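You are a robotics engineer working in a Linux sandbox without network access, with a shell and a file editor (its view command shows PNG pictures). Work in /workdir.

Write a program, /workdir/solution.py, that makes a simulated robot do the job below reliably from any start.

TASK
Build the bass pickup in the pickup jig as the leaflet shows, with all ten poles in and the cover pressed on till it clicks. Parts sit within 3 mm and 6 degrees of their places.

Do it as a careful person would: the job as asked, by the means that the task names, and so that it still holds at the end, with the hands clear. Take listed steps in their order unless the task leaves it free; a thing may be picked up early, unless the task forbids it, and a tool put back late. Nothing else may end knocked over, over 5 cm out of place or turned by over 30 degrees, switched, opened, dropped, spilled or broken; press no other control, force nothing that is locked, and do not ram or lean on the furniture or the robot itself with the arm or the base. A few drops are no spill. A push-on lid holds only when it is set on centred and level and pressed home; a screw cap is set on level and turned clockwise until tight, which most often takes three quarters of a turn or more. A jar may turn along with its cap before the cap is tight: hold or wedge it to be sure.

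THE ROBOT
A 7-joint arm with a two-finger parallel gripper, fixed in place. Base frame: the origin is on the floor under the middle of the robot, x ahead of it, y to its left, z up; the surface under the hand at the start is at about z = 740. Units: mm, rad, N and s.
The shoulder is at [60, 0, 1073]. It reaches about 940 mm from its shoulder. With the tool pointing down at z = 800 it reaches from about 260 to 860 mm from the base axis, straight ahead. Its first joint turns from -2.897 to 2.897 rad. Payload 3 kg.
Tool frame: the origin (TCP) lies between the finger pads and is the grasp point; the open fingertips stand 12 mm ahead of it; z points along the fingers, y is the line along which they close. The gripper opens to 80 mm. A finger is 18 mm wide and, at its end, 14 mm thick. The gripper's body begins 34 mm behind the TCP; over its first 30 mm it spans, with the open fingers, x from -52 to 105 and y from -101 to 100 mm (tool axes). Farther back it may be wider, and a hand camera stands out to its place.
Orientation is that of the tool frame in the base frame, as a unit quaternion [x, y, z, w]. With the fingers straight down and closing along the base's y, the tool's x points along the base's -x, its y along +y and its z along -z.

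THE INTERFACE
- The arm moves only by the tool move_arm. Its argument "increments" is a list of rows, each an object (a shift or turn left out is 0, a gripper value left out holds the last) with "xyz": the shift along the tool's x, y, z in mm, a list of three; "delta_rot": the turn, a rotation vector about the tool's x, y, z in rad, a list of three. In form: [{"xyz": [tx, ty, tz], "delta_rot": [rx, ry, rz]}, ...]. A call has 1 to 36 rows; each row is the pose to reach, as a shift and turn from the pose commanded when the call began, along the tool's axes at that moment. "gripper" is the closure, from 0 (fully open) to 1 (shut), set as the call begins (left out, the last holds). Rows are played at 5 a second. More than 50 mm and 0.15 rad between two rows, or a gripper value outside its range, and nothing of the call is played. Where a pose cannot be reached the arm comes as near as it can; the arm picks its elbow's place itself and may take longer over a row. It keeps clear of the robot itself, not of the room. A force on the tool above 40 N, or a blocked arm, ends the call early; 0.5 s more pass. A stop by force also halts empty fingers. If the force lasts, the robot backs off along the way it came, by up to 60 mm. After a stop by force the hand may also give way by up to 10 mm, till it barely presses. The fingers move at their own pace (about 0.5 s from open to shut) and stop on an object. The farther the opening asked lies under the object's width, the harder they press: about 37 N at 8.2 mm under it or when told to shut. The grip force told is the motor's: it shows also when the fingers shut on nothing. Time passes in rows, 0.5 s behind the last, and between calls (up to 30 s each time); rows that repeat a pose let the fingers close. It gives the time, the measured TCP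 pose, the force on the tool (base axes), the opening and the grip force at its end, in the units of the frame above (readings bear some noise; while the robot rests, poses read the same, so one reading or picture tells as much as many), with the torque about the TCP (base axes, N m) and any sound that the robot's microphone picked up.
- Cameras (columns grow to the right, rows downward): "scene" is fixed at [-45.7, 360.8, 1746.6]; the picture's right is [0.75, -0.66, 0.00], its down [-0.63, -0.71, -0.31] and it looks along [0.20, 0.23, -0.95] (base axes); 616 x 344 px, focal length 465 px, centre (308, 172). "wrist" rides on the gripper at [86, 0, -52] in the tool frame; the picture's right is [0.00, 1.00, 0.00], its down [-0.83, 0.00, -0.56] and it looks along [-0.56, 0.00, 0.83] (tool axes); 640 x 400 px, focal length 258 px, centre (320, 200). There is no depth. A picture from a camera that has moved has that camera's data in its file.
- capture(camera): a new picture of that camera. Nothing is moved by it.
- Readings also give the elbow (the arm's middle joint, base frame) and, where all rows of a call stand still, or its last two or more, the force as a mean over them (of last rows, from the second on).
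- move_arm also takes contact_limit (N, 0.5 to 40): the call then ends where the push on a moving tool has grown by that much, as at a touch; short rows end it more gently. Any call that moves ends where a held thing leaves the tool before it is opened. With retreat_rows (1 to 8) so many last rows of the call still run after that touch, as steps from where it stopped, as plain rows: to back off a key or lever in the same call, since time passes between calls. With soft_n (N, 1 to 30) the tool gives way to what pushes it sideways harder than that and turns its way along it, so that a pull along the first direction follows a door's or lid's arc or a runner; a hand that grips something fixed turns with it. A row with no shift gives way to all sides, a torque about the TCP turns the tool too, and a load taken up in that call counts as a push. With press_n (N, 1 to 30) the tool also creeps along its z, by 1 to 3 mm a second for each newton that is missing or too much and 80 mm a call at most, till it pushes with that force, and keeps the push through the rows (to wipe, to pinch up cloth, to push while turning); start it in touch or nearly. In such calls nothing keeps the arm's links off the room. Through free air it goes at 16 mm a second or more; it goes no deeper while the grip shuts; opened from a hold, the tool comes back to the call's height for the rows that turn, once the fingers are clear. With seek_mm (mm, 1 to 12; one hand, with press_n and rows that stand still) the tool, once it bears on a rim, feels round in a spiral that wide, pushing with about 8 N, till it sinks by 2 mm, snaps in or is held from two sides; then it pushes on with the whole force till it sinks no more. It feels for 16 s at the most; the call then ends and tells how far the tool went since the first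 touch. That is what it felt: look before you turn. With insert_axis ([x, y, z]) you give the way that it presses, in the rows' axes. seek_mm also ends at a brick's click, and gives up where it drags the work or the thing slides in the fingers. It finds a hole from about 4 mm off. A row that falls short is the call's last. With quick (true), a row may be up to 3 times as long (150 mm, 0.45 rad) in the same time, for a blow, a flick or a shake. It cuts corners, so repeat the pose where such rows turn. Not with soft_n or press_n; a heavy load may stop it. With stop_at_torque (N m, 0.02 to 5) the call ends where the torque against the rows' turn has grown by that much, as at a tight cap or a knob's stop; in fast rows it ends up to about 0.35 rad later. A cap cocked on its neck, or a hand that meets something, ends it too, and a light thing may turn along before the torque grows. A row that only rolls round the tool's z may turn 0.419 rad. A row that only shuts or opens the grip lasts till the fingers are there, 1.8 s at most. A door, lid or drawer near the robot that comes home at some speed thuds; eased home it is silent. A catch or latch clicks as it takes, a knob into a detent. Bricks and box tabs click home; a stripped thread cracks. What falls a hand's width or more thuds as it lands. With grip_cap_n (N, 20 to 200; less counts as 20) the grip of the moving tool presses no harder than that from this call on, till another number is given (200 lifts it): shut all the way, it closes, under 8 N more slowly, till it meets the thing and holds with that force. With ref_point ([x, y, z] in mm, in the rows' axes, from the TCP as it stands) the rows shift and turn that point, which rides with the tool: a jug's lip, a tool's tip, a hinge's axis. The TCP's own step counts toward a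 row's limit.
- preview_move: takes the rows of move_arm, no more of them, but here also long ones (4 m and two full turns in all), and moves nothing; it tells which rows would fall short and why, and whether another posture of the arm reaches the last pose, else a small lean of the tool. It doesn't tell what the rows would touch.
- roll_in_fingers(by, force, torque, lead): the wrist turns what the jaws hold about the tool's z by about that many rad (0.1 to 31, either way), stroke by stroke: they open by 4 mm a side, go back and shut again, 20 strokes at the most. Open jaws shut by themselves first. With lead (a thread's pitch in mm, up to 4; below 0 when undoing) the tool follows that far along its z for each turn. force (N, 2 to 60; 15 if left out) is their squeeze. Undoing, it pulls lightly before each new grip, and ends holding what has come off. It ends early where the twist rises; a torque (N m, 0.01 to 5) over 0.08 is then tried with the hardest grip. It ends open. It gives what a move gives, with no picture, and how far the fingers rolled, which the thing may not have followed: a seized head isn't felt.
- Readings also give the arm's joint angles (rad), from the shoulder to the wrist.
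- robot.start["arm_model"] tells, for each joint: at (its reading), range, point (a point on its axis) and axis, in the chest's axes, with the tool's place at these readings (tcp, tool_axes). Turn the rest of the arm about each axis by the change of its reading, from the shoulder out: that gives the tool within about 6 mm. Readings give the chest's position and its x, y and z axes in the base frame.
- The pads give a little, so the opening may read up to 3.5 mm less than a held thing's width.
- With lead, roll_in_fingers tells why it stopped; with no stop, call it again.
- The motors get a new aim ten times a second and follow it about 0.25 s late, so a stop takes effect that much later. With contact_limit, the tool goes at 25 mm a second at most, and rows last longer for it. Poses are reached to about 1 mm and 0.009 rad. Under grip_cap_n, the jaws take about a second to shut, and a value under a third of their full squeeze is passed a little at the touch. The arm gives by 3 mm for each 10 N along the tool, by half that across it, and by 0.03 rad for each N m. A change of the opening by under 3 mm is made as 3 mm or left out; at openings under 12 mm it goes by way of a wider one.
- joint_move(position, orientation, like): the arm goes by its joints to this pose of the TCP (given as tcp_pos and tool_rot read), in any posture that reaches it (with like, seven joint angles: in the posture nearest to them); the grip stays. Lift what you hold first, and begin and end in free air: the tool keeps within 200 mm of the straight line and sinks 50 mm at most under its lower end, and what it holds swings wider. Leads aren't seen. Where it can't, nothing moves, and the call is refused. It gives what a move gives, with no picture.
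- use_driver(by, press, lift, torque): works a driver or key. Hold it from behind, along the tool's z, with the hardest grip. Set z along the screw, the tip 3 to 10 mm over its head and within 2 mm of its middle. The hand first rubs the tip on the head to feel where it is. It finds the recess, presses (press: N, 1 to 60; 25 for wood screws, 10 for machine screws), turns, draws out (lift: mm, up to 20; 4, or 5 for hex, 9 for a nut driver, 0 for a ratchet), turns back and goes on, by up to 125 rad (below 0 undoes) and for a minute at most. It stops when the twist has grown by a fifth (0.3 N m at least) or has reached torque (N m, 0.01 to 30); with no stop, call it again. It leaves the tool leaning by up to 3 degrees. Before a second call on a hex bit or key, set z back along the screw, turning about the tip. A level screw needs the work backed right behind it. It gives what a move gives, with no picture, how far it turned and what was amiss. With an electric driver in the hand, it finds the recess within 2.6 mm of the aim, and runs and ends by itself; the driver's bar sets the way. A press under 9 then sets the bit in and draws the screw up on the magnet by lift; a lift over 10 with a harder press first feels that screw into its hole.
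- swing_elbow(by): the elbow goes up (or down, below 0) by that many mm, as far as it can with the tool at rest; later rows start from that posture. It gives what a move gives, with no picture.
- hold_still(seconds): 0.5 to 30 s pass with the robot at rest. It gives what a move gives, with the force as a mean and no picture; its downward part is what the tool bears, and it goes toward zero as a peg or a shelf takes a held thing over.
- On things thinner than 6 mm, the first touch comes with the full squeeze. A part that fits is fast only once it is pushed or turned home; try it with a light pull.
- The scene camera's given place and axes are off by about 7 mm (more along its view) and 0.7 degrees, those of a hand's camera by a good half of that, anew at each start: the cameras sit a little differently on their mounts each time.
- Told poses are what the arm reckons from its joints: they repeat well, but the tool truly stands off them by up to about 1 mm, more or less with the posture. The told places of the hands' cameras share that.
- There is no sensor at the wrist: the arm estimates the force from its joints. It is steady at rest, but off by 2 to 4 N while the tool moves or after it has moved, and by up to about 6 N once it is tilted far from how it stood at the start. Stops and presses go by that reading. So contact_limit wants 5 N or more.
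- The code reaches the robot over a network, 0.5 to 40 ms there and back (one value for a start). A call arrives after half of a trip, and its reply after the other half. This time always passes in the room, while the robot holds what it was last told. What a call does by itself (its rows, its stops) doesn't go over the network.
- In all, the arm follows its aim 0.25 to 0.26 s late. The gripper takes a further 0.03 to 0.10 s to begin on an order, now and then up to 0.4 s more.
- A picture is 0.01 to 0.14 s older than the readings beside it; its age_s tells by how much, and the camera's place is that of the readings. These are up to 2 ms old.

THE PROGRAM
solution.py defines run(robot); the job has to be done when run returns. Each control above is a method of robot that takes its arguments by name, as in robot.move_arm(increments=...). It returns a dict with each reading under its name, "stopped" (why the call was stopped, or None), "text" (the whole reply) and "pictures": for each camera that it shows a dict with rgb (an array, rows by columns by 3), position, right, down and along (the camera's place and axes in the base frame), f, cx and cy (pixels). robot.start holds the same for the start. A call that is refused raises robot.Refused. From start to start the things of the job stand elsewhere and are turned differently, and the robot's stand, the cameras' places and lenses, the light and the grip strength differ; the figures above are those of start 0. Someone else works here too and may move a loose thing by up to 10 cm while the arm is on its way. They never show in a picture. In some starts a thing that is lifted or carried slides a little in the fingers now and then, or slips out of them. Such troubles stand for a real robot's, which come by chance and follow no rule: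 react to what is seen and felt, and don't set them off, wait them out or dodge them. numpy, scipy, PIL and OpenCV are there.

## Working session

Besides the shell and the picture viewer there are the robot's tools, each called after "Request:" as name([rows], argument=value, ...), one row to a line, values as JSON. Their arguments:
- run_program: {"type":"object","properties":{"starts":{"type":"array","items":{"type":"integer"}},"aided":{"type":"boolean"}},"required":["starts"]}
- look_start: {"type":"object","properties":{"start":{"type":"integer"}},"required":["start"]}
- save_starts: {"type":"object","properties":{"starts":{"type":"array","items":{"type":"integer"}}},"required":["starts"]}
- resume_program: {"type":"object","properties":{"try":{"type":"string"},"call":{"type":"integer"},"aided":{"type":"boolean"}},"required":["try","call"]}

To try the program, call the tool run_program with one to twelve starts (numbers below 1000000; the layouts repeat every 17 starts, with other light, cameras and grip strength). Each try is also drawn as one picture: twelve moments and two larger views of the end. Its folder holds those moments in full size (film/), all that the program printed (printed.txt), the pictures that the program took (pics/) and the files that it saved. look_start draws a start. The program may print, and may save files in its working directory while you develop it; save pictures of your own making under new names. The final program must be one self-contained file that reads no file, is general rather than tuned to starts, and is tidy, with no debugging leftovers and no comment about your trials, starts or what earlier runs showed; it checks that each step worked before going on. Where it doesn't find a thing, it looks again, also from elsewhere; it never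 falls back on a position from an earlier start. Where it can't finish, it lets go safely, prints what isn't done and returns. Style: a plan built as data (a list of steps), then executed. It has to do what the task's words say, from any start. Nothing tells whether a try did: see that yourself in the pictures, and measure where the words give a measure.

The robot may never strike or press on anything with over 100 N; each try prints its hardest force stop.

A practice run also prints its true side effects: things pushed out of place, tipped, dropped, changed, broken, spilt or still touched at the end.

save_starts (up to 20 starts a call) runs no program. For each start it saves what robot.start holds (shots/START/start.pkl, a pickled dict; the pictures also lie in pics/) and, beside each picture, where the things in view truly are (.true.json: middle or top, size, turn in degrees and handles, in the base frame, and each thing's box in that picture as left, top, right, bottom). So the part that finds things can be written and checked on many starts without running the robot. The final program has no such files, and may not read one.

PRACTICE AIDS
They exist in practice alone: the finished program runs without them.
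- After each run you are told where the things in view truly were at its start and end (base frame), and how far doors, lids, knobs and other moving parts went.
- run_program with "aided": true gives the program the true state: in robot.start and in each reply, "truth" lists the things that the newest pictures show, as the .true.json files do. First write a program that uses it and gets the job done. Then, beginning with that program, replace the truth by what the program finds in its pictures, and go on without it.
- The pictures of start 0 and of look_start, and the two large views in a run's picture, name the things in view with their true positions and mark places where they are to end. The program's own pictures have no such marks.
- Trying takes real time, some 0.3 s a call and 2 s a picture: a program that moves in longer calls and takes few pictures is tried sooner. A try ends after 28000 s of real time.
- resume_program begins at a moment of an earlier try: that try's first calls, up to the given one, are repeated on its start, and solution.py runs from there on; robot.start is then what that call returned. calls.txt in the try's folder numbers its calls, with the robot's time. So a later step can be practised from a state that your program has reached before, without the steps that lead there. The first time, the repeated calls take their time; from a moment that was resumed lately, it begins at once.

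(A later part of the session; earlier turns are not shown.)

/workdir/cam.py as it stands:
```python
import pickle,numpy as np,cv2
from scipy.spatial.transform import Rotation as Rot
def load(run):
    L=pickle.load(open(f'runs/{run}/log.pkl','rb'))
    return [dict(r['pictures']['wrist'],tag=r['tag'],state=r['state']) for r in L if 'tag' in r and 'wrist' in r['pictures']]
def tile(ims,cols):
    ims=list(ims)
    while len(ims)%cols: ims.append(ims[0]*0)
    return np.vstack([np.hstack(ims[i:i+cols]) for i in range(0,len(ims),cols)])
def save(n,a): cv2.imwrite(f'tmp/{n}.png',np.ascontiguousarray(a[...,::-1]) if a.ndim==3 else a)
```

View /workdir/tmp/a.png

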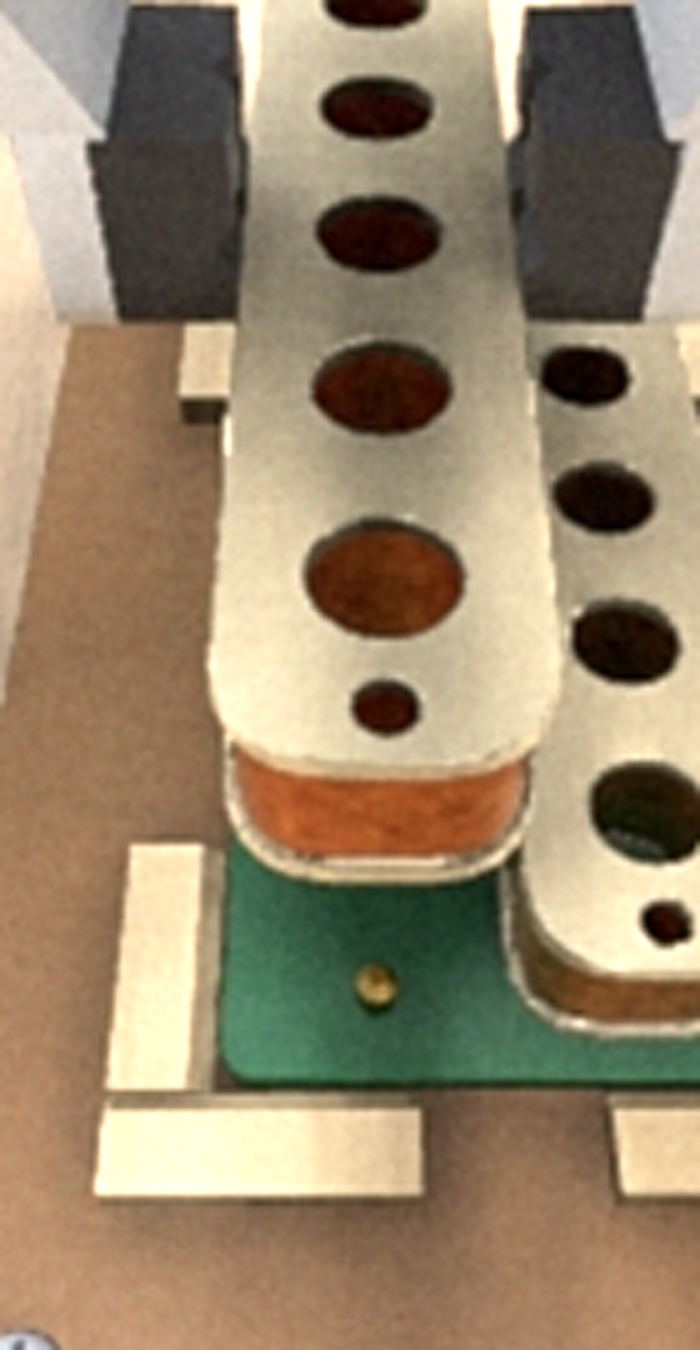

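```bash
cd /workdir && ls && cat build.sh && cat src/1_geometry.py src/2_shapes.py src/3_vision.py
```

```text
ba1.py
ba2.py
ba3.py
ba4.py
build.sh
cam.py
core.py
data.py
dev.py
exp_collect.py
lib0.py
meas.py
mont.py
montage.py
ov.py
pics
runs
shots
solution.py
src
start0
t_cal.py
t_cal2.py
t_dim.py
t_plan.py
t_scene.py
t_sv.py
tmp
#!/bin/bash
# build.sh [extra files]: core.py = the program, solution.py = program + extras
cd /workdir; cat src/[0-9]_*.py > core.py; cat core.py "$@" > solution.py
"""Builds the bass pickup in its jig: baseplate, two coils, ten poles, cover.

The wrist camera is calibrated on the jig and on the fingertips. Parts are found by matching
their colours from above and measured by fitting their outlines to the pictures' edges.
Lengths are in mm, angles in degrees, poses are 4 x 4 matrices in the base frame.
"""
import heapq
from collections import namedtuple
from contextlib import suppress
from dataclasses import dataclass
from functools import cache
from itertools import islice, product

import cv2
import numpy as np
from scipy.spatial.transform import Rotation


class Trouble(Exception):
    """Something did not go as it should; the step is looked at afresh."""


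# ---------------------------------------------------------------------------- geometry

inv = np.linalg.inv


def shift(x=0.0, y=0.0, z=0.0):
    pose = np.eye(4)
    pose[:3, 3] = x, y, z
    return pose


def turn(axis, degrees):
    pose = np.eye(4)
    i, j = {"x": (1, 2), "y": (2, 0), "z": (0, 1)}[axis]
    cos, sin = np.cos(np.radians(degrees)), np.sin(np.radians(degrees))
    pose[i, i], pose[i, j], pose[j, i], pose[j, j] = cos, -sin, sin, cos
    return pose


def nudge(change):
    """The pose of three shifts and a rotation vector in degrees."""
    pose = shift(*change[:3])
    pose[:3, :3] = cv2.Rodrigues(np.radians(np.asarray(change[3:6], float)))[0]
    return pose


def apply(pose, points):
    return np.asarray(points, float) @ pose[:3, :3].T + pose[:3, 3]


def hand_pose(position, yaw, pitch=0.0, roll=0.0):
    """Fingers down, the camera looking towards yaw; a positive pitch lowers the camera."""
    return shift(*position) @ turn("z", yaw) @ turn("y", 180 - pitch) @ turn("x", roll)


def heading(vector):
    return np.degrees(np.arctan2(vector[1], vector[0]))


def wrap(degrees):
    return (degrees + 180) % 360 - 180


def tilt(pose):
    return np.degrees(np.arccos(np.clip(pose[2, 2], -1, 1)))


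def levelled(pose):
    return shift(*pose[:3, 3]) @ turn("z", heading(pose[:, 0]))


def raised(pose, by):
    return shift(z=by) @ pose


def gap(a, b):
    """The level distance between two poses."""
    return np.linalg.norm(a[:2, 3] - b[:2, 3])


def circle(x, y, z, radius, corners=16):
    angle = np.arange(corners) * 2 * np.pi / corners
    return np.c_[x + radius * np.cos(angle), y + radius * np.sin(angle), np.full(corners, z)]


def rectangle(half_x, half_y, z, rounding=0.0):
    angle = np.radians([0, 30, 60, 90] if rounding else [0])
    arc = np.c_[half_x - rounding + rounding * np.cos(angle), half_y - rounding + rounding * np.sin(angle)]
    ring = np.vstack([arc, arc[::-1] * [-1, 1], -arc, arc[::-1] * [1, -1]])
    return np.c_[ring, np.full(len(ring), z)]


def prism(ring, z):
    return np.vstack([ring, np.c_[ring[:, :2], np.full(len(ring), z)]])


def box(xs, ys, zs):
    return np.array(list(product(xs, ys, zs)), float)


# ---------------------------------------------------------------------------- the things

# An outline is a closed line on a thing or, if solid, the silhouette of a convex body. Its
# contrast weighs red, green and blue such that the inside is higher; None takes any edge.
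Outline = namedtuple("Outline", "points solid contrast")


@dataclass(eq=False)
class Shape:
    """The origin is the middle of the underside (a pole's: its centre), x runs along the length.

    The paint is what the thing looks like from above, in colours relative to the bench.
    """
    name: str
    half: tuple
    height: float
    body: np.ndarray
    outlines: list
    paint: list


LIGHT, DARK, GREEN, GREY = (0.58, 0.58, 0.58), (-0.58, -0.58, -0.58), (-1.3, 0.9, -0.1), (-1.0, -0.1, 1.35)
POLE_RADIUS, POLE_LENGTH = 4.75, 20.0
HOLES = [17.5 * i for i in range(-2, 3)]
ROW = 11.25
CORNERS = list(product((-1, 1), repeat=2))


def make_jig():
    top = rectangle(85, 50, 16)
    screws = [circle(74 * i, 39 * j, 16.5, 3.7, 12) for i, j in CORNERS]
    stop = np.array([(60.6, 33.6, 21), (29.8, 33.6, 21), (29.8, 27.6, 21), (29.8, 25.6, 19), (52.6, 25.6, 19),
                     (52.6, 7.8, 19), (54.6, 7.8, 21), (60.6, 7.8, 21)])
    stops = [stop * [i, j, 1] for i, j in CORNERS]
    outlines = [Outline(top, False, None)] + [Outline(line, False, LIGHT) for line in stops]
    paint = [(top, (0.62, 0.5, 0.42))] + [(line, (1, 1.03, 1)) for line in stops]
    paint += [(line, (0.75, 0.85, 1.05)) for line in screws]
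    return Shape("jig", (85, 50), 16, prism(top, 0), outlines, paint)


def make_block():
    top = rectangle(85, 45, 18, 3)
    holes = [circle(32 * i, 24 * j, 18, 5.2) for i in range(-2, 3) for j in (-1, 1)]
    outlines = [Outline(top, False, None)] + [Outline(line, False, DARK) for line in holes]
    paint = [(top, (0.8, 0.65, 0.47))] + [(line, (0.3, 0.22, 0.18)) for line in holes]
    return Shape("pole block", (85, 45), 18, prism(top, 0), outlines, paint)


def make_plate():
    top = rectangle(51.8, 24.8, 3, 3)
    body = prism(top, 0)
    return Shape("baseplate", (52, 25), 3, body, [Outline(body, True, GREEN)], [(top, (0.27, 0.58, 0.46))])


def make_coil():
    top = rectangle(49, 10.9, 15, 8)
    holes = [circle(x, 0, 15, 4.85) for x in HOLES] + [circle(x, 0, 15, 1.85, 8) for x in (-45, 45)]
    outlines = [Outline(line, False, DARK) for line in holes] + [Outline(top, False, LIGHT)]
    paint = [(rectangle(52, 14, 15, 10), (0.8, 0.68, 0.6)), (top, (1.08, 1.16, 1.16))]
    paint += [(line, (0.3, 0.2, 0.17)) for line in holes]
    return Shape("coil", (49, 11), 15, prism(top, 0), outlines, paint)


def make_cover():
    top = rectangle(51.8, 24.8, 17, 3)
    body = prism(top, 0)
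    return Shape("cover", (52, 25), 17, body, [Outline(body, True, DARK)], [(top, (0.24, 0.27, 0.34))])


def make_pole():
    end = circle(0, 0, POLE_LENGTH / 2 - 0.3, POLE_RADIUS, 24)
    body = prism(end, -end[0, 2])
    outlines = [Outline(end, False, GREY), Outline(body, True, None)]
    return Shape("pole", (POLE_RADIUS, POLE_RADIUS), POLE_LENGTH, body, outlines, [])


JIG, BLOCK, PLATE, COIL, COVER, POLE = make_jig(), make_block(), make_plate(), make_coil(), make_cover(), make_pole()

STOP = Shape("jig stop", (15.5, 13), 21, prism(rectangle(15.5, 13, 21), 0), [], [])

# The hand in the tool frame: convex pieces that hide the view, and points that must stay clear.
TIP, PAD = 12.3, 8.8
FINGER = [box((-9, 9), (0, 14), (-6, 11.5)),
          np.vstack([box((-9, 9), (6, 14), (-4,)), box((-12, 12), (13, 26), (-22, -40))])]
FINGER_POINTS = np.vstack([box(np.linspace(-PAD, PAD, 4), (0, 7, 14), (TIP, 4, -4)),
                           box((-10.5, 0, 10.5), (10, 20), (-13,)), box((-12, 0, 12), (13, 26), (-22, -32))])
HAND_POINTS = np.array([(x, y, z) for x, z, half_y in (
    (-35, -34, 101), (-18, -34, 101), (0, -34, 101), (18, -34, 101), (35, -34, 101), (-52, -45, 101), (52, -45, 101),
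    (-53, -64, 101), (-55, -82, 101), (-55, -100, 101), (-60, -125, 70), (-60, -160, 70), (-70, -220, 70),
    (70, -48, 55), (88, -53, 55), (105, -57.5, 55), (113, -75, 55), (113, -95, 55), (70, -220, 70))
    for y in np.linspace(-half_y, half_y, 13)])
NOMINAL_EYE = shift(86.4, 0, -52.6) @ turn("y", -34.215) @ turn("z", 90)


def on_both_fingers(points, opening):
    return [(points + [0, opening / 2, 0]) * [1, side, 1] for side in (-1, 1)]


# ---------------------------------------------------------------------------- seeing

def camera_pose(data):
    pose = shift(*data["position"])
    pose[:3, :3] = Rotation.from_matrix(np.array([data["right"], data["down"], data["along"]]).T).as_matrix()
    return pose


def tones(rgb):
    """Lightness, redness and yellowness on a log scale: other light only adds a constant."""
    mix = np.array([[1 / 3, 3, 0], [1 / 3, -3, 3], [1 / 3, 0, -3]], np.float32)
    return np.log(np.asarray(rgb, np.float32) + 10) @ mix


def disc(radius):
    return cv2.getStructuringElement(cv2.MORPH_ELLIPSE, (2 * round(radius) + 1,) * 2)


class Picture:
    """A picture and where it was taken from; a wrist picture also knows the tool's pose."""

    def __init__(self, data, tcp=None, opening=None, eye=NOMINAL_EYE):
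        self.rgb = cv2.GaussianBlur(data["rgb"].astype(np.float32), (0, 0), 0.6)
        self.focal, self.centre = data["f"], np.array([data["cx"], data["cy"]]) - 0.5
        self.tool, self.eye, self.opening, self.fingers = camera_pose(data), np.eye(4), opening, []
        if tcp is not None:
            self.tool, self.eye = self.tool @ inv(NOMINAL_EYE), eye
            self.tool[:3, 3] = tcp
            self.fingers = [apply(self.tool, part) for piece in FINGER for part in on_both_fingers(piece, opening)]

    @property
    def camera(self):
        return self.tool @ self.eye

    def pixels(self, in_camera):
        return in_camera[..., :2] / np.maximum(in_camera[..., 2:], 1) * self.focal + self.centre

    def project(self, points):
        return self.pixels(apply(inv(self.camera), points))

    def open_view(self, bodies=()):
        """A mask of the pixels that are neither at the border nor hidden by fingers or these bodies."""
        mask = np.zeros(self.rgb.shape[:2], np.uint8)
        mask[1:-1, 1:-1] = 1
        for body in bodies:
            corners = np.clip(self.project(body), -4000, 4000).round().astype(np.int32)
            cv2.fillConvexPoly(mask, cv2.convexHull(corners), 0)
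        return cv2.erode(mask, np.ones((5, 5), np.uint8))

    def sample(self, image, pixels):
        pixels = np.clip(pixels, -9, 9000).astype(np.float32)
        return cv2.remap(image, pixels[..., 0], pixels[..., 1], cv2.INTER_LINEAR)

    def detail(self, points, bodies=()):
        """Pixels per square mm of a level surface at these points; 0 where they don't show."""
        shown = self.sample(self.open_view(self.fingers + list(bodies)), self.project(points))
        ray = self.camera[:3, 3] - points
        return (shown * ray[..., 2] * self.focal ** 2 / np.linalg.norm(ray, axis=2) ** 3).astype(np.float32)


class Grid:
    """A level rectangle of cells about a pose, on which pictures are laid out as seen from above."""

    def __init__(self, pose, half_x, half_y, cell):
        self.pose, self.cell = pose, cell
        self.xs, self.ys = np.arange(-half_x, half_x + 0.1, cell), np.arange(-half_y, half_y + 0.1, cell)

    def points(self, z):
        x, y = np.meshgrid(self.xs, self.ys)
        return apply(self.pose, np.dstack([x, y, np.full(x.shape, z)]))

    def at(self, column, row):
        return self.pose @ shift(self.xs[0] + column * self.cell, self.ys[0] + row * self.cell)

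    def lay(self, picture, z, bodies=()):
        """The picture's tones at height z over the grid, and how well it shows each cell."""
        points = self.points(z)
        return tones(picture.sample(picture.rgb, picture.project(points))), picture.detail(points, bodies)

    def cells(self, points):
        return (apply(inv(self.pose), points)[..., :2] - [self.xs[0], self.ys[0]]) / self.cell

    def footprint(self, bodies, margin):
        mask = np.zeros((len(self.ys), len(self.xs)), np.uint8)
        for body in bodies:
            cv2.fillConvexPoly(mask, cv2.convexHull(self.cells(body).round().astype(np.int32)), 1)
        return cv2.dilate(mask, disc(margin / self.cell))

    def mosaic(self, pictures, z, bodies=()):
        layers = [self.lay(picture, z, bodies) for picture in pictures]
        total = sum(weight ** 2 for _, weight in layers)
        image = sum(layer * weight[..., None] ** 2 for layer, weight in layers) / (total[..., None] + 1e-12)
        if (total > 0).any():
            image[total == 0] = np.median(image[total > 0], axis=0)
        return image


def match(shape, pictures, grid, count=1, z=0.0):
    """The likeliest places on the grid for a shape lying at height z, as (score, pose)."""
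    image = grid.mosaic(pictures, z + shape.height)
    half = np.ceil((np.array(shape.half) + 8) / grid.cell).astype(int)
    fine = np.ones((*(8 * half[::-1] + 4), 3), np.float32)
    for line, colour in shape.paint:
        cv2.fillPoly(fine, [((line[:, :2] / grid.cell + half + 0.5) * 4 - 0.5).round().astype(np.int32)], colour)
    template = cv2.resize(tones(fine * 170), tuple(2 * half + 1), interpolation=cv2.INTER_AREA)
    rows, columns = image.shape[:2]
    side = int(np.hypot(rows, columns))
    best, best_yaw = np.full((rows, columns), -1, np.float32), np.zeros((rows, columns))
    grain = np.random.default_rng(0).normal(0, 0.08, (side, side, 3)).astype(np.float32)
    for yaw in range(0, 180, 4):
        warp = cv2.getRotationMatrix2D((columns / 2, rows / 2), yaw, 1)
        warp[:, 2] += (side - columns) / 2, (side - rows) / 2
        turned = cv2.warpAffine(image, warp, (side, side), borderMode=cv2.BORDER_REPLICATE) + grain
        score = cv2.matchTemplate(turned, template, cv2.TM_CCOEFF_NORMED)
        warp[:, 2] -= half
        score = cv2.warpAffine(score, warp, (columns, rows), flags=cv2.INTER_LINEAR | cv2.WARP_INVERSE_MAP)
        best_yaw[score > best] = yaw
        best = np.maximum(best, score)
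    found = []
    for _ in range(count):
        row, column = np.unravel_index(best.argmax(), best.shape)
        found.append((float(best[row, column]), grid.at(column, row) @ shift(z=z) @ turn("z", best_yaw[row, column])))
        cv2.circle(best, (int(column), int(row)), int(1.8 * shape.half[1] / grid.cell), -1, -1)
    return found


Edges = namedtuple("Edges", "points pixels normals found shown")


def trace(picture, outlines, to_camera, view, radius):
    """Looks across each outline, up to radius pixels to both sides, for the edge that it makes."""
    points, normals, contrasts = [], [], []
    for outline in outlines:
        line = outline.points
        pixels = picture.pixels(apply(to_camera, line))
        if outline.solid:
            hull = cv2.convexHull(pixels.astype(np.float32), returnPoints=False)[:, 0]
            line, pixels = line[hull], pixels[hull]
        step = np.roll(pixels, -1, axis=0) - pixels
        length = np.linalg.norm(step, axis=1) + 1e-9
        ends = np.cumsum(length)
        count = int(np.clip(ends[-1] / 2.5, 8, 200))
        along = (np.arange(count) + 0.5) * ends[-1] / count
        side = np.searchsorted(ends, along)
        rest = ((ends[side] - along) / length[side])[:, None]
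        outward = np.sign(cv2.contourArea(pixels.astype(np.float32), True)) * np.array([1, -1])
        points.append(rest * line[side] + (1 - rest) * line[(side + 1) % len(line)])
        normals.append((step / length[:, None])[side, ::-1] * outward)
        contrasts.append(np.tile(outline.contrast or (0, 0, 0), (count, 1)))
    points, normals, contrasts = np.vstack(points), np.vstack(normals), np.vstack(contrasts)
    pixels = picture.pixels(apply(to_camera, points))
    offsets = np.arange(-radius - 1.5, radius + 1.51, 0.5)
    across = pixels[:, None] + offsets[:, None] * normals[:, None]
    tangents = (normals[:, ::-1] * [1, -1])[:, None]
    colours = sum(picture.sample(picture.rgb, across + k * tangents) for k in (-1, 0, 1)) / 3
    steps, offsets = colours[:, :-4] - colours[:, 4:], offsets[2:-2]
    any_edge = np.linalg.norm(steps + 2 * (steps - steps.mean(axis=2, keepdims=True)), axis=2)
    strength = np.where(contrasts.any(axis=1)[:, None], np.einsum("nkc,nc->nk", steps, contrasts), any_edge)
    before, here, after = strength[:, :-2], strength[:, 1:-1], strength[:, 2:]
    peaks = np.where((here >= before) & (here > after), here, 0) * np.exp(-0.7 * (offsets[1:-1] / radius) ** 2)
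    pick = np.arange(len(points)), peaks.argmax(axis=1)
    before, here, after = before[pick], here[pick], after[pick]
    offset = offsets[pick[1] + 1] + 0.25 * (before - after) / np.minimum(before - 2 * here + after, -1e-6)
    shown = picture.sample(view, pixels[None])[0] > 0
    found = shown & (peaks[pick] > 0) & (here > 5 + 0.05 * colours.mean(axis=(1, 2)))
    return Edges(points, pixels + np.where(found, offset, 0)[:, None] * normals, normals, found, shown)


def fit(sights, spread, radii):
    """Finds the changes, each within about its spread, that lay outlines on the pictures' edges.

    A sight is (picture, outlines, view mask, function from the changes to the outlines' pose in the
    camera). Gives the changes and, for each sight, the share and count of shown points that fit.
    """
    spread = np.array(spread, float)
    free = np.flatnonzero(spread)
    change = np.zeros(len(spread))

    def misses(x):
        return [((picture.pixels(apply(place(x), e.points)) - e.pixels) * e.normals).sum(axis=1)[e.found]
                for (picture, _, _, place), e in zip(sights, edges)]

    for radius in radii:
        edges = [trace(picture, outlines, place(change), view, radius) for picture, outlines, view, place in sights]
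        miss = np.concatenate(misses(change))
        slope = np.array([np.concatenate(misses(change + 1e-3 * np.eye(len(spread))[i])) - miss for i in free]).T * 1e3
        step = np.zeros(len(free))
        for scale in (radius, radius / 2, radius / 3, radius / 4, radius / 4):
            weight = 1 / (1 + ((miss + slope @ step) / scale) ** 2) ** 2 / (radius / 2) ** 2
            normal = slope.T @ (slope * weight[:, None]) + np.diag(spread[free] ** -2)
            step = -np.linalg.solve(normal, slope.T @ (weight * miss) + change[free] / spread[free] ** 2)
        change[free] += step
    counts = [(np.sum(np.abs(miss) < 0.6 * radii[-1]), e.shown.sum()) for miss, e in zip(misses(change), edges)]
    return change, [(good / max(shown, 1), shown) for good, shown in counts]


def measure(outlines, guess, pictures, spread, hidden=(), radii=(8, 5, 3, 2, 2)):
    """A thing's pose near a guess, and the share of its shown outline that bears it out.

    Of several pictures the three with the best view count, and each may be a little out of place.
    """
    def sight(index, picture):
        start = inv(picture.camera) @ guess
        view = picture.open_view(picture.fingers + list(hidden))
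        return picture, outlines, view, lambda x: start @ shift(*x[6 + 3 * index:9 + 3 * index]) @ nudge(x)

    pictures = sorted(pictures, key=lambda picture: -picture.detail(apply(guess, outlines[-1].points)[None]).sum())[:3]
    slack = [0.7 * (len(pictures) > 1)] * 3 * len(pictures)
    change, quality = fit([sight(*item) for item in enumerate(pictures)], [*spread, *slack], radii)
    shown = sum(count for _, count in quality)
    return guess @ nudge(change), sum(share * count for share, count in quality) / max(shown, 16)
```

```bash
cd /workdir && cat src/4_bench.py src/5_arm.py
```

```text
# ---------------------------------------------------------------------------- the work place

class Thing:
    """A shape at a pose."""

    def __init__(self, shape, pose):
        self.shape, self.pose = shape, pose

    @property
    def body(self):
        return apply(self.pose, self.shape.body)

    def distance(self, points):
        """How far the points are outside the thing, taken as a cylinder or a box; below 0 inside it."""
        local, half_height = apply(inv(self.pose), points), self.shape.height / 2
        if self.shape is POLE:
            over = np.stack([np.hypot(local[..., 0], local[..., 1]) - POLE_RADIUS, np.abs(local[..., 2]) - half_height], -1)
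        else:
            over = np.abs(local - [0, 0, half_height]) - [*self.shape.half, half_height]
        return np.linalg.norm(np.maximum(over, 0), axis=-1) + np.minimum(over.max(axis=-1), 0)


def lying(pose):
    return 45 < tilt(pose) < 135


def greyness(layer, wood):
    """0 for the bench's wood, about 1 for steel or paper, below 0 for darker wood."""
    return (wood[1] + wood[2] - layer[..., 1] - layer[..., 2]) / 0.86


def spot_poles(pictures, grid, z, wood, things):
    """The poles on a surface at height z, as (score, pose).

    Only what faces up on a pole looks grey: a disc if it stands, a bar if it lies.
    """
    x, y = np.meshgrid(*[np.arange(-16, 16.1, grid.cell)] * 2)
    found = []
    for level, yaws in ((POLE_LENGTH, [None]), (1.4 * POLE_RADIUS, range(0, 180, 12))):
        taller = [thing.body for thing in things if thing.body[:, 2].max() > grid.pose[2, 3] + z + level]
        grey = greyness(grid.mosaic(pictures, z + level, taller), wood)
        grey = np.maximum(cv2.GaussianBlur(grey, (0, 0), 0.8 / grid.cell), 0)
        grey[grid.footprint([thing.body for thing in things if thing.shape in (PLATE, COVER)], 3) > 0] = 0
        for yaw in yaws:
            if yaw is None:
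                outside = np.hypot(x, y) - POLE_RADIUS
                pose = shift(z=z + POLE_LENGTH / 2)
            else:
                along, across, _ = np.abs(apply(turn("z", -yaw), np.dstack([x, y, 0 * x]))).transpose(2, 0, 1)
                outside = np.maximum(along - POLE_LENGTH / 2, across - 0.85 * POLE_RADIUS)
                pose = shift(z=z + POLE_RADIUS) @ turn("z", yaw) @ turn("y", 90)
            core, ring = outside < -2.2, np.abs(outside - 3.2) < 0.6
            score = cv2.erode(grey, core.astype(np.uint8)) - cv2.dilate(grey, ring.astype(np.uint8))
            score = cv2.GaussianBlur(score, (0, 0), 0.7 / grid.cell)
            for row, column in np.argwhere((score > 0.1) & (score == cv2.dilate(score, np.ones((7, 7), np.uint8)))):
                found.append((float(score[row, column]), grid.at(column, row) @ pose))
    best = []
    for score, pose in sorted(found, key=lambda spot: -spot[0]):
        if all(gap(pose, other) > 8.5 for _, other in best):
            best.append((score, pose))
    return best


def calibrate(pictures, jig):
    """The camera's true pose on the hand and the jig's pose, from pictures of the jig from several sides."""
    def sight(index, picture):
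        def place(x):
            tool = picture.tool @ shift(*x[12 + 3 * index:15 + 3 * index])
            return inv(tool @ nudge(x[:6]) @ NOMINAL_EYE) @ jig @ nudge(x[6:12])
        return picture, JIG.outlines, picture.open_view(picture.fingers), place

    spread = [4, 4, 4, 0.6, 0.6, 0.6, 8, 8, 5, 0, 0, 3] + [0.1] * 3 * len(pictures)
    change, quality = fit([sight(*item) for item in enumerate(pictures)], spread, (16, 10, 6, 4, 3, 2, 2))
    if min(share for share, _ in quality) < 0.55:
        raise Trouble("the pictures of the jig don't agree")
    return nudge(change[:6]) @ NOMINAL_EYE, jig @ nudge(change[6:12])


class Bench:
    """What is known of the work place: the jig, the parts in it, the loose parts and all else."""

    CLUTTER_HEIGHT, LEAFLET_HEIGHT, LEAFLET_LEAN = 36, 280, np.radians(28)

    def __init__(self, jig):
        self.jig, self.level, self.back = Thing(JIG, jig), jig[2, 3], heading(jig[:, 1])
        self.fixed = [self.jig] + [Thing(STOP, jig @ shift(45.2 * i, 20.7 * j)) for i, j in CORNERS]
        self.built, self.loose = {}, []
        self.grid = self.wood = self.off_clutter = self.leaflet_foot = None

    @property
    def things(self):
        return self.fixed + list(self.built.values()) + self.loose

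    def parts(self, shape):
        return [thing for thing in self.loose if thing.shape is shape]

    def survey(self, pictures, half_x, half_y):
        self.grid = Grid(self.jig.pose, half_x, half_y, 1)
        coarse = Grid(self.jig.pose, half_x, half_y, 2.5)
        self.wood = np.median(coarse.mosaic(pictures, 0), axis=(0, 1))
        self.loose = []
        for shape, count in ((BLOCK, 1), (PLATE, 1), (COIL, 2), (COVER, 1)):
            self.find_parts(shape, count - sum(thing.shape is shape for thing in self.built.values()), pictures, coarse)
        self.find_poles(pictures)
        self.map_clutter(pictures)

    def find_parts(self, shape, count, pictures, grid):
        for z in (14, 0) if shape is PLATE else (0, 16):
            if len(self.parts(shape)) == count:
                return
            guesses = [guess @ shift(x) for _, guess in match(shape, pictures, grid, 3 * count, z)
                       for x in (HOLES[1:-1] if shape is COIL else [0])]
            found = [measure(shape.outlines, guess, pictures, (5, 5, 3, 2, 2, 5), radii=(9, 6, 4, 3, 3)) for guess in guesses]
            for pose, share in sorted(found, key=lambda item: -item[1]):
                middle = apply(pose, [0, 0, shape.height / 2])
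                free = all(thing.distance(middle) > 0 for thing in self.things)
                if share > 0.65 and free and len(self.parts(shape)) < count:
                    self.loose.append(Thing(shape, levelled(pose) if tilt(pose) < 3 else pose))

    def find_poles(self, pictures):
        """Looks for poles on the bench and on top of the jig and the block."""
        large = [thing for thing in self.things if thing.shape not in (POLE, STOP)]
        screws = [self.jig.pose @ shift(74 * i, 39 * j) for i, j in CORNERS]
        spots = []
        for base in [None, self.jig] + self.parts(BLOCK):
            grid = Grid(levelled(base.pose), 100, 65, 1) if base else self.grid
            for score, pose in spot_poles(pictures, grid, base.shape.height if base else 0, self.wood, self.things):
                under = [thing for thing in large if thing.distance(np.r_[pose[:2, 3], thing.pose[2, 3] + 1]) < 0]
                if score > 0.38 and under == [base] * bool(base) and min(gap(pose, screw) for screw in screws) > 5:
                    spots.append((score, pose))
        missing = 10 - sum(thing.shape is POLE for thing in self.built.values())
        self.loose += [Thing(POLE, pose) for _, pose in sorted(spots, key=lambda spot: -spot[0])[:missing]]

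    def map_clutter(self, pictures):
        """Maps what is neither bare bench nor a known thing, and the foot of the leaning leaflets."""
        bodies = [thing.body for thing in self.things]
        layer = self.grid.mosaic(pictures, 0)
        paper = ((greyness(layer, self.wood) > 0.3) & (layer[..., 0] > self.wood[0] - 0.5)).astype(np.uint8)
        paper = cv2.morphologyEx(paper, cv2.MORPH_OPEN, np.ones((9, 61), np.uint8))
        paper[self.grid.footprint(bodies, 15) > 0] = 0
        paper[self.grid.ys < 100] = 0
        foot = np.where(paper.any(axis=0), self.grid.ys[paper.argmax(axis=0)], 1000)
        self.leaflet_foot = cv2.erode(foot[None], np.ones((1, 61), np.uint8))[0]
        layer = self.grid.mosaic(pictures, 8, bodies)
        odd = np.linalg.norm(cv2.GaussianBlur(layer - self.wood, (0, 0), 1.2) * [0.25, 1, 1], axis=2) > 0.3
        odd &= (self.grid.footprint(bodies, 4) == 0) & (self.grid.ys[:, None] < self.leaflet_foot - 8)
        odd = cv2.dilate(cv2.morphologyEx(odd.astype(np.uint8), cv2.MORPH_OPEN, disc(1)), disc(3))
        self.off_clutter = cv2.distanceTransform(1 - odd, cv2.DIST_L2, 5)

    def clearance(self, points, without=()):
        """How near the points come to anything but the bench top itself."""
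        middle = points.mean(axis=0)
        reach = np.linalg.norm(points - middle, axis=1).max() + 30
        distances = [thing.distance(points) for thing in self.things
                     if thing not in without and np.linalg.norm(thing.pose[:3, 3] - middle) < reach + sum(thing.shape.half)]
        if self.grid is not None:
            cells, height = self.grid.cells(points), points[:, 2] - self.level
            column, row = np.clip(cells.round().astype(int), 0, np.array(self.off_clutter.shape[::-1]) - 1).T
            behind = cells[:, 1] + self.grid.ys[0] - self.leaflet_foot[column]
            off_leaflet = height * np.sin(self.LEAFLET_LEAN) - behind * np.cos(self.LEAFLET_LEAN)
            distances.append(np.maximum(off_leaflet, height - self.LEAFLET_HEIGHT))
            distances.append(np.hypot(self.off_clutter[row, column], np.maximum(height - self.CLUTTER_HEIGHT, 0)))
        return np.min(distances, initial=30.0)


# ---------------------------------------------------------------------------- moving

SHOULDER = np.array([60.0, 0.0, 1073.0])


def bearing(position):
    return heading(np.asarray(position)[:2] - SHOULDER[:2])


def lean_and_yaw(pose):
    """A tool pose as the lean from upright (rotation vector) and the yaw, counted as the wrist winds."""
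    axis = np.cross([0, 0, -1], pose[:3, 2])
    lean = axis / max(np.linalg.norm(axis), 1e-9) * np.degrees(np.arccos(np.clip(-pose[2, 2], -1, 1)))
    yaw = heading(-(nudge([0, 0, 0, *-lean]) @ pose)[:3, 0])
    middle = bearing(pose[:3, 3] - 200 * pose[:3, 2]) + 45
    return lean, middle + wrap(yaw - middle)


def strain(pose):
    """How near a tool pose is to the arm's limits: 0 is at ease, from 1 on it is out of reach."""
    flange = pose[:3, 3] - 207 * pose[:3, 2] - SHOULDER
    outward = flange - (flange @ pose[:3, 2]) * pose[:3, 2]
    stretch = np.linalg.norm(flange - 88 * outward / np.linalg.norm(outward))
    wound = abs(lean_and_yaw(pose)[1] - bearing(flange + SHOULDER) - 45)
    return max(0.0, (stretch - 690) / 24, (260 - stretch) / 50, (wound - 135) / 20)


def path(start, end, stride, twist=7.5):
    """Poses on the straight way from start to end, at most stride mm and twist degrees apart."""
    (lean_a, yaw_a), (lean_b, yaw_b) = lean_and_yaw(start), lean_and_yaw(end)
    way = end[:3, 3] - start[:3, 3]
    angle = np.linalg.norm(lean_b - lean_a) + abs(yaw_b - yaw_a)
    count = int(max(np.linalg.norm(way) / stride, angle / twist)) + 1
    return [shift(*(start[:3, 3] + t * way)) @ nudge([0, 0, 0, *(lean_a + t * (lean_b - lean_a))])
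            @ hand_pose((0, 0, 0), yaw_a + t * (yaw_b - yaw_a)) for t in np.arange(1, count + 1) / count]


class Arm:
    """Moves the tool to poses in the base frame and keeps track of the commanded pose."""

    def __init__(self, robot):
        self.robot, self.reading, self.eye = robot, robot.start, NOMINAL_EYE
        self.aim, self.held_width, self.clicked = self.tool, 0, False

    @property
    def tool(self):
        pose = shift(*self.reading["tcp_pos"])
        pose[:3, :3] = Rotation.from_quat(self.reading["tool_rot"]).as_matrix()
        return pose

    @property
    def opening(self):
        return self.reading["grip_width"]

    def rows(self, poses):
        steps = [inv(self.aim) @ pose for pose in poses]
        return [{"xyz": step[:3, 3].tolist(), "delta_rot": Rotation.from_matrix(step[:3, :3]).as_rotvec().tolist()}
                for step in steps]

    def can_reach(self, *waypoints):
        poses = [pose for a, b in zip((self.aim, *waypoints), waypoints) for pose in path(a, b, 200, 60)]
        return "every row is in reach" in self.robot.preview_move(increments=self.rows(poses))["text"]

    def play(self, poses, **options):
        """Plays the poses as one call; tells whether it was stopped early."""
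        self.reading = self.robot.move_arm(increments=self.rows(poses), **options)
        stopped, text = bool(self.reading["stopped"]), self.reading["text"]
        self.clicked |= "snap" in text or "click" in text
        if "now the measured one" in text:
            self.aim = self.tool
        elif stopped or "out of reach" in text:
            self.aim = min(poses, key=lambda pose: np.abs((pose - self.tool) * [300, 300, 300, 1]).sum()).copy()
            self.aim[:3, 3] = self.tool[:3, 3]
        else:
            self.aim = poses[-1].copy()
        if self.opening < self.held_width - 4.5:
            self.held_width = 0
            raise Trouble("the part slipped out of the fingers")
        return stopped

    def go(self, *waypoints, stride=35, opening=None):
        """Goes through free air from pose to pose and comes to rest at the last."""
        poses = [pose for a, b in zip((self.aim, *waypoints), waypoints) for pose in path(a, b, stride) + [b]]
        options = {} if opening is None else {"gripper": 1 - opening / 80}
        for first in range(0, len(poses), 36):
            if self.play(poses[first:first + 36], **options):
                raise Trouble(f"the arm was stopped ({self.reading['stopped']})")
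        miss = inv(self.aim) @ self.tool
        if np.linalg.norm(miss[:3, 3]) > 10:
            raise Trouble("the arm fell short of its aim")
        self.aim = self.aim @ nudge(np.r_[miss[:3, 3], Rotation.from_matrix(miss[:3, :3]).as_rotvec(True)] * 0.3)

    def lower(self, target, slow_from=0):
        """Goes down to a pose, the last mm slowly, and stops at a touch; gives how far it stays above."""
        poses = path(self.aim, raised(target, slow_from), 5, 2) + path(raised(target, slow_from), target, 1.5)
        for first in range(0, len(poses), 36):
            if self.play(poses[first:first + 36], contact_limit=7):
                break
        return self.tool[2, 3] - target[2, 3]

    def feel_in(self, width):
        """Feels round on a rim till the held thing sinks in."""
        down = self.aim[:3, :3].T @ [0, 0, -1]
        self.play([self.aim] * 2, press_n=8, seek_mm=width, insert_axis=down.tolist())

    def grip(self, width):
        self.play([self.aim] * 6, gripper=1, grip_cap_n=30)
        if not width - 3.6 < self.opening < width + 1.5:
            raise Trouble(f"the fingers closed to {self.opening:.1f} mm instead of {width}")
        self.held_width = width

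    def release(self, opening):
        self.held_width = 0
        self.play([self.aim] * 3, gripper=1 - min(opening, 80) / 80)

    def look(self):
        data = self.robot.capture(camera="wrist")["pictures"]["wrist"]
        return Picture(data, self.reading["tcp_pos"], self.opening, self.eye)


def viewpoint(point, yaw, pitch, distance):
    """A tool pose in reach from which the camera sees a point at that distance, just clear of the fingers."""
    poses = [hand_pose((0, 0, 0), yaw, pitch + more) for more in range(0, 45, 5)]
    poses = [shift(*(point - apply(pose @ NOMINAL_EYE, [0, -0.1 * distance, distance]))) @ pose for pose in poses]
    return min(poses, key=lambda pose: max(strain(pose), 0.7))
```

```bash
cd /workdir && cat src/6_plan.py && cat dev.py ov.py
```

```text
# ---------------------------------------------------------------------------- choosing how to hold

# An option is a tool pose with the fingers' opening there. For a grasp, width is what the fingers
# close on; a makeshift one only serves to move the thing to a better place, and swing is the change
# of pitch that brings a lying pole upright.
Option = namedtuple("Option", "cost pose opening width makeshift swing", defaults=(0, False, 0))


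def fingers_at(pose, opening):
    return apply(pose, np.vstack(on_both_fingers(FINGER_POINTS, opening)))


def tips_at(point, yaw, pitch, roll, offset=0.0):
    """The tool pose that puts the point between the fingers' ends, offset mm towards the camera."""
    return hand_pose(point, yaw, pitch, roll) @ shift(-offset, 0, -TIP)


def above(pose, opening, level):
    """The pose, raised if need be so that no fingertip is under a level."""
    return raised(pose, max(0, level - fingers_at(pose, opening)[:, 2].min()))


def part_grasps(thing, depth, level):
    """Grasps across a part, with the fingertips depth mm under its top."""
    width = 2 * thing.shape.half[1]
    leans = product((0, 8, -8, 16, -16, 26, -26), (0, 3, -3, 7, -7, 12, -12, 18, -18))
    for (pitch, roll), flip, along in product(leans, (0, 180), (0, -10, 10, -22, 22, -34, 34)):
        makeshift = abs(roll) > 3 or abs(along) > 10 or abs(pitch) > (16 if depth > 4 else 0)
        sink = (max(depth, 8) if makeshift else depth) + width / 2 * abs(np.sin(np.radians(roll)))
        pose = above(thing.pose @ tips_at((along, 0, thing.shape.height - sink), flip, pitch, roll), width, level + 0.8)
        cost = abs(pitch) / 12 + abs(roll) / 3 + abs(along) / 12 + 2 * makeshift
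        yield Option(cost, pose, width + 14, width, makeshift)
        yield Option(cost + 0.6, pose, width + 7, width, makeshift)


@cache
def round_grasps():
    """Grasps by the upper end of a pole that stands with its centre at the origin."""
    choices = product(range(0, 360, 6), (0, 8, 16, 24), (0, -3, 3, -5.2, 5.2, -6.5, 6.5), (20, 15))
    return [Option(pitch / 12 + (offset / 4) ** 2 + (opening < 20) * 0.5, tips_at((0, 0, 2.5), yaw, pitch, 0, offset),
                   opening, 2 * POLE_RADIUS, abs(offset) > 6) for yaw, pitch, offset, opening in choices]


def standing_grasps(thing):
    place = shift(*thing.pose[:3, 3])
    return [option._replace(pose=place @ option.pose) for option in round_grasps()]


def lying_grasps(thing):
    """Grasps of a lying pole: slanted ones that can swing it upright, and plain ones that can only move it."""
    middle, axis = thing.pose[:3, 3], heading(thing.pose[:, 2])
    for flip, roll, opening in product((0, 180), (0, 5, -5, 10, -10), (22, 15)):
        extra = 3 + abs(roll) / 5 + (opening < 20) * 0.5
        for pitch, cost in ((28, 0), (22, 0.5), (16, 1.5), (-45, 0.5), (-38, 1.5)):
            pose = hand_pose((0, 0, 0), axis + flip, pitch, roll)
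            corners = apply(pose, [(-PAD, 0, TIP), (PAD, 0, TIP)])
            to_foot = apply(turn("z", axis + flip), [np.sign(pitch), 0, 0])
            pose = shift(*(middle + to_foot * (POLE_LENGTH / 2 - 2.5 - (corners @ to_foot).max()))) @ pose
            yield Option(cost + extra, low_on(pose, thing), opening, 2 * POLE_RADIUS, True, -90 * np.sign(pitch))
        for pitch, offset in product((0, 12, 24), (0, -4, 4)):
            cost = 6 + extra + pitch / 12 + abs(offset) / 4
            across, lengthwise = (low_on(tips_at(middle, axis + flip + more, pitch, roll, offset), thing) for more in (0, 90))
            yield Option(cost, across, opening, 2 * POLE_RADIUS, True)
            yield Option(cost + 1, lengthwise, opening + 11, POLE_LENGTH, True)


def low_on(pose, pole):
    """The pose at the height where the fingertips just clear what a pole lies on."""
    return raised(pose, pole.pose[2, 3] - POLE_RADIUS + 0.8 - fingers_at(pose, 12)[:, 2].min())


def tightness(bench, option, without=()):
    """A cost for coming near things with the hand; infinite if it would touch."""
    hand = apply(option.pose, HAND_POINTS)
    fingers = bench.clearance(fingers_at(option.pose, option.opening), without)
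    if fingers < 0.7:
        return np.inf
    body = min(bench.clearance(hand), 2 * (hand[:, 2].min() - bench.level))
    return max(3 / fingers - 0.4, 0) + max(12 / body - 0.6, 0) if body > 6 else np.inf


def ranked(options, further_cost):
    """The options that can be had, the cheapest first; further costs are reckoned only as needed."""
    queue = [(option.cost, index, False, option) for index, option in enumerate(options)]
    heapq.heapify(queue)
    while queue:
        cost, index, complete, option = heapq.heappop(queue)
        if complete:
            yield option._replace(cost=cost)
        elif (effort := strain(option.pose)) < 1 and (more := further_cost(option)) < np.inf:
            heapq.heappush(queue, (cost + 2 * effort + more, index, True, option))




# ======== development wrapper (not part of the final program)
import pickle, time, traceback, sys
np.set_printoptions(precision=2, suppress=True, linewidth=170)
LOG=open('log.txt','w'); SHOTS=[]; STATE={'clock':0}
def L(*a): print(f"[{STATE['clock']:6.1f}]",*a,file=LOG,flush=True)
def desc(T):
    lean,yaw=lean_and_yaw(T)
    return f"{T[:3,3].round(1)} yaw{yaw:.0f} p{-np.degrees(np.arcsin(T[2,0])):.1f} r{np.degrees(np.arcsin(T[2,1])):.1f}"
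def wrapm(cls,name,after):
    f=getattr(cls,name)
    def g(self,*a,**k):
        r=f(self,*a,**k); after(self,r,*a,**k); return r
    setattr(cls,name,g)
_measure=measure
def measure(outlines,guess,pictures,spread,*a,**k):
    pose,share=_measure(outlines,guess,pictures,spread,*a,**k)
    who=sys._getframe(1).f_code.co_name
    if who in('<listcomp>','<lambda>'): who=sys._getframe(2).f_code.co_name
    if len(pictures)==1 and sys._getframe(2).f_code.co_name not in('count_poles','check_poles'):
        d=inv(pictures[0].tool)[:3,:3]@(pose[:3,3]-guess[:3,3]); r=Rotation.from_matrix((inv(guess)@pose)[:3,:3]).as_rotvec(True)
        L(f"   {who} pic{getattr(pictures[0],'n',-1)} share {share:.2f} d(tool) {d} rot {r.round(1)} at {pose[:3,3].round(1)}")
    for p in pictures:
        if hasattr(p,'n'): SHOTS[p.n]['fits'].append((who,[(o.points,o.solid) for o in outlines],pose,share))
    return pose,share
def _look(self):
    r=self.robot.capture(camera="wrist"); data=r["pictures"]["wrist"]
    p=Picture(data,self.reading["tcp_pos"],self.opening,self.eye); p.n=len(SHOTS)
    SHOTS.append(dict(data=data,tcp=self.reading["tcp_pos"],opening=self.opening,eye=self.eye,truth=r.get('truth'),fits=[],who=sys._getframe(1).f_code.co_name))
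    return p
Arm.look=_look
_play=Arm.play
def play(self,poses,**o):
    try: return _play(self,poses,**o)
    finally:
        r=self.reading; STATE['clock']=r['clock']; STATE['calls']=STATE.get('calls',0)+1
        extra=[l for l in r['text'].split('\n') if any(k in l for k in('heard','first touch','out of reach'))]
        who=sys._getframe(1).f_code.co_name
        if r['stopped'] or extra or who in('press_cover','grip'):
            L(f"   {who}: {desc(self.tool)} w{self.opening:.1f} F{np.array(r['ft_force'])} {(r['stopped'] or '')[:60]} {extra}")
Arm.play=play
wrapm(Arm,'lower',lambda s,r,t,*a:L(f"   lower -> short {r:.1f} miss(tool) {(inv(t)@s.tool)[:3,3]} at {desc(s.tool)} Fz {s.reading['ft_force'][2]}"))
wrapm(Job,'choose',lambda s,r,o,c,what:L(f"  choose {what}: cost {r.cost:.1f} {desc(r.pose)} open {r.opening:.0f} makeshift {r.makeshift} swing {r.swing} strain {strain(r.pose):.1f}"))
wrapm(Job,'survey',lambda s,r:L('  survey',[(t.shape.name[:5]+'L'*bool(lying(t.pose)),*t.pose[:3,3].round().astype(int).tolist()) for t in s.bench.loose]))
wrapm(Job,'calibrate_camera',lambda s,r:L('  eye',(s.arm.eye@inv(NOMINAL_EYE))[:3,3],'jig',s.stack[:3,3],s.bench.back))
wrapm(Job,'line_up',lambda s,r,seat:L(f"  lined up {desc(r[0])} drop {r[1]} grip {s.grip[:3,3]}"))
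wrapm(Job,'count_poles',lambda s,r,p:L('  poles',''.join('x' if q in s.bench.built else '.' for q in POLE_SEATS),[None if (e:=s.pole_excess(q,p)) is None else round(float(e),1) for q in POLE_SEATS] if 0 else ''))
_carry=carry_out
def carry_out(job,step):
    L('STEP',step.what); STATE['job']=job; return _carry(job,step)
_print=print
def print(*a,**k):
    _print(*a,**k)
    if 'file' not in k: L('PRINT',*a)
_run=run
def run(robot):
    t=time.process_time()
    try: _run(robot)
    except Exception: L(traceback.format_exc()); raise
    finally:
        L('cpu',time.process_time()-t,'pictures',len(SHOTS),'calls',STATE.get('calls'))
        pickle.dump(SHOTS,open('shots.pkl','wb'))
"""ov.py RUN n[:zoom] ... : overlays of the last fits on pictures"""
import sys,pickle
from core import *
from cam import tile,save
def loadshots(run):
    S=pickle.load(open(f'runs/{run}/shots.pkl','rb')); P=[]
    for s in S:
        p=Picture(s['data'],s['tcp'],s['opening'],s['eye']); p.raw=s['data']['rgb']; p.fits=s['fits']; p.who=s['who']; p.truth=s['truth']; P.append(p)
    return P
def overlay(p,z=1,size=(640,400),lines=True):
    im=cv2.resize(p.raw,None,fx=z,fy=z,interpolation=cv2.INTER_CUBIC); best={}
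    for f in p.fits:
        if f[0] not in best or f[3]>best[f[0]][3]+.02: best[f[0]]=f
    c=np.array([320,200])*z
    for k,(who,outs,pose,share) in enumerate(best.values()):
        allp=[]
        for pts,solid in outs:
            px=(p.project(apply(pose,pts))+.5)*z-.5; allp.append(px)
            q=(np.clip(px,-9000,9000)*16).round().astype(np.int32)
            if lines: cv2.polylines(im,[cv2.convexHull(q) if solid else q],True,[(255,0,0),(0,0,255),(0,200,0)][k%3],1,cv2.LINE_AA,4)
        if k==0: c=np.vstack(allp).mean(0)
    x0=int(np.clip(c[0]-size[0]/2,0,im.shape[1]-size[0])); y0=int(np.clip(c[1]-size[1]/2,0,im.shape[0]-size[1]))
    return im[y0:y0+size[1],x0:x0+size[0]][::-1,::-1]
if __name__=='__main__':
    ims=[]
    for a in sys.argv[1:]:
        if '_' in a: P=loadshots(a); continue
        n,z=(a.rstrip('n').split(':')+['1'])[:2]; ims.append(overlay(P[int(n)],float(z),lines=not a.endswith('n')))
    save('a',tile(ims,min(3,len(ims)) if len(ims)!=4 else 2))
```

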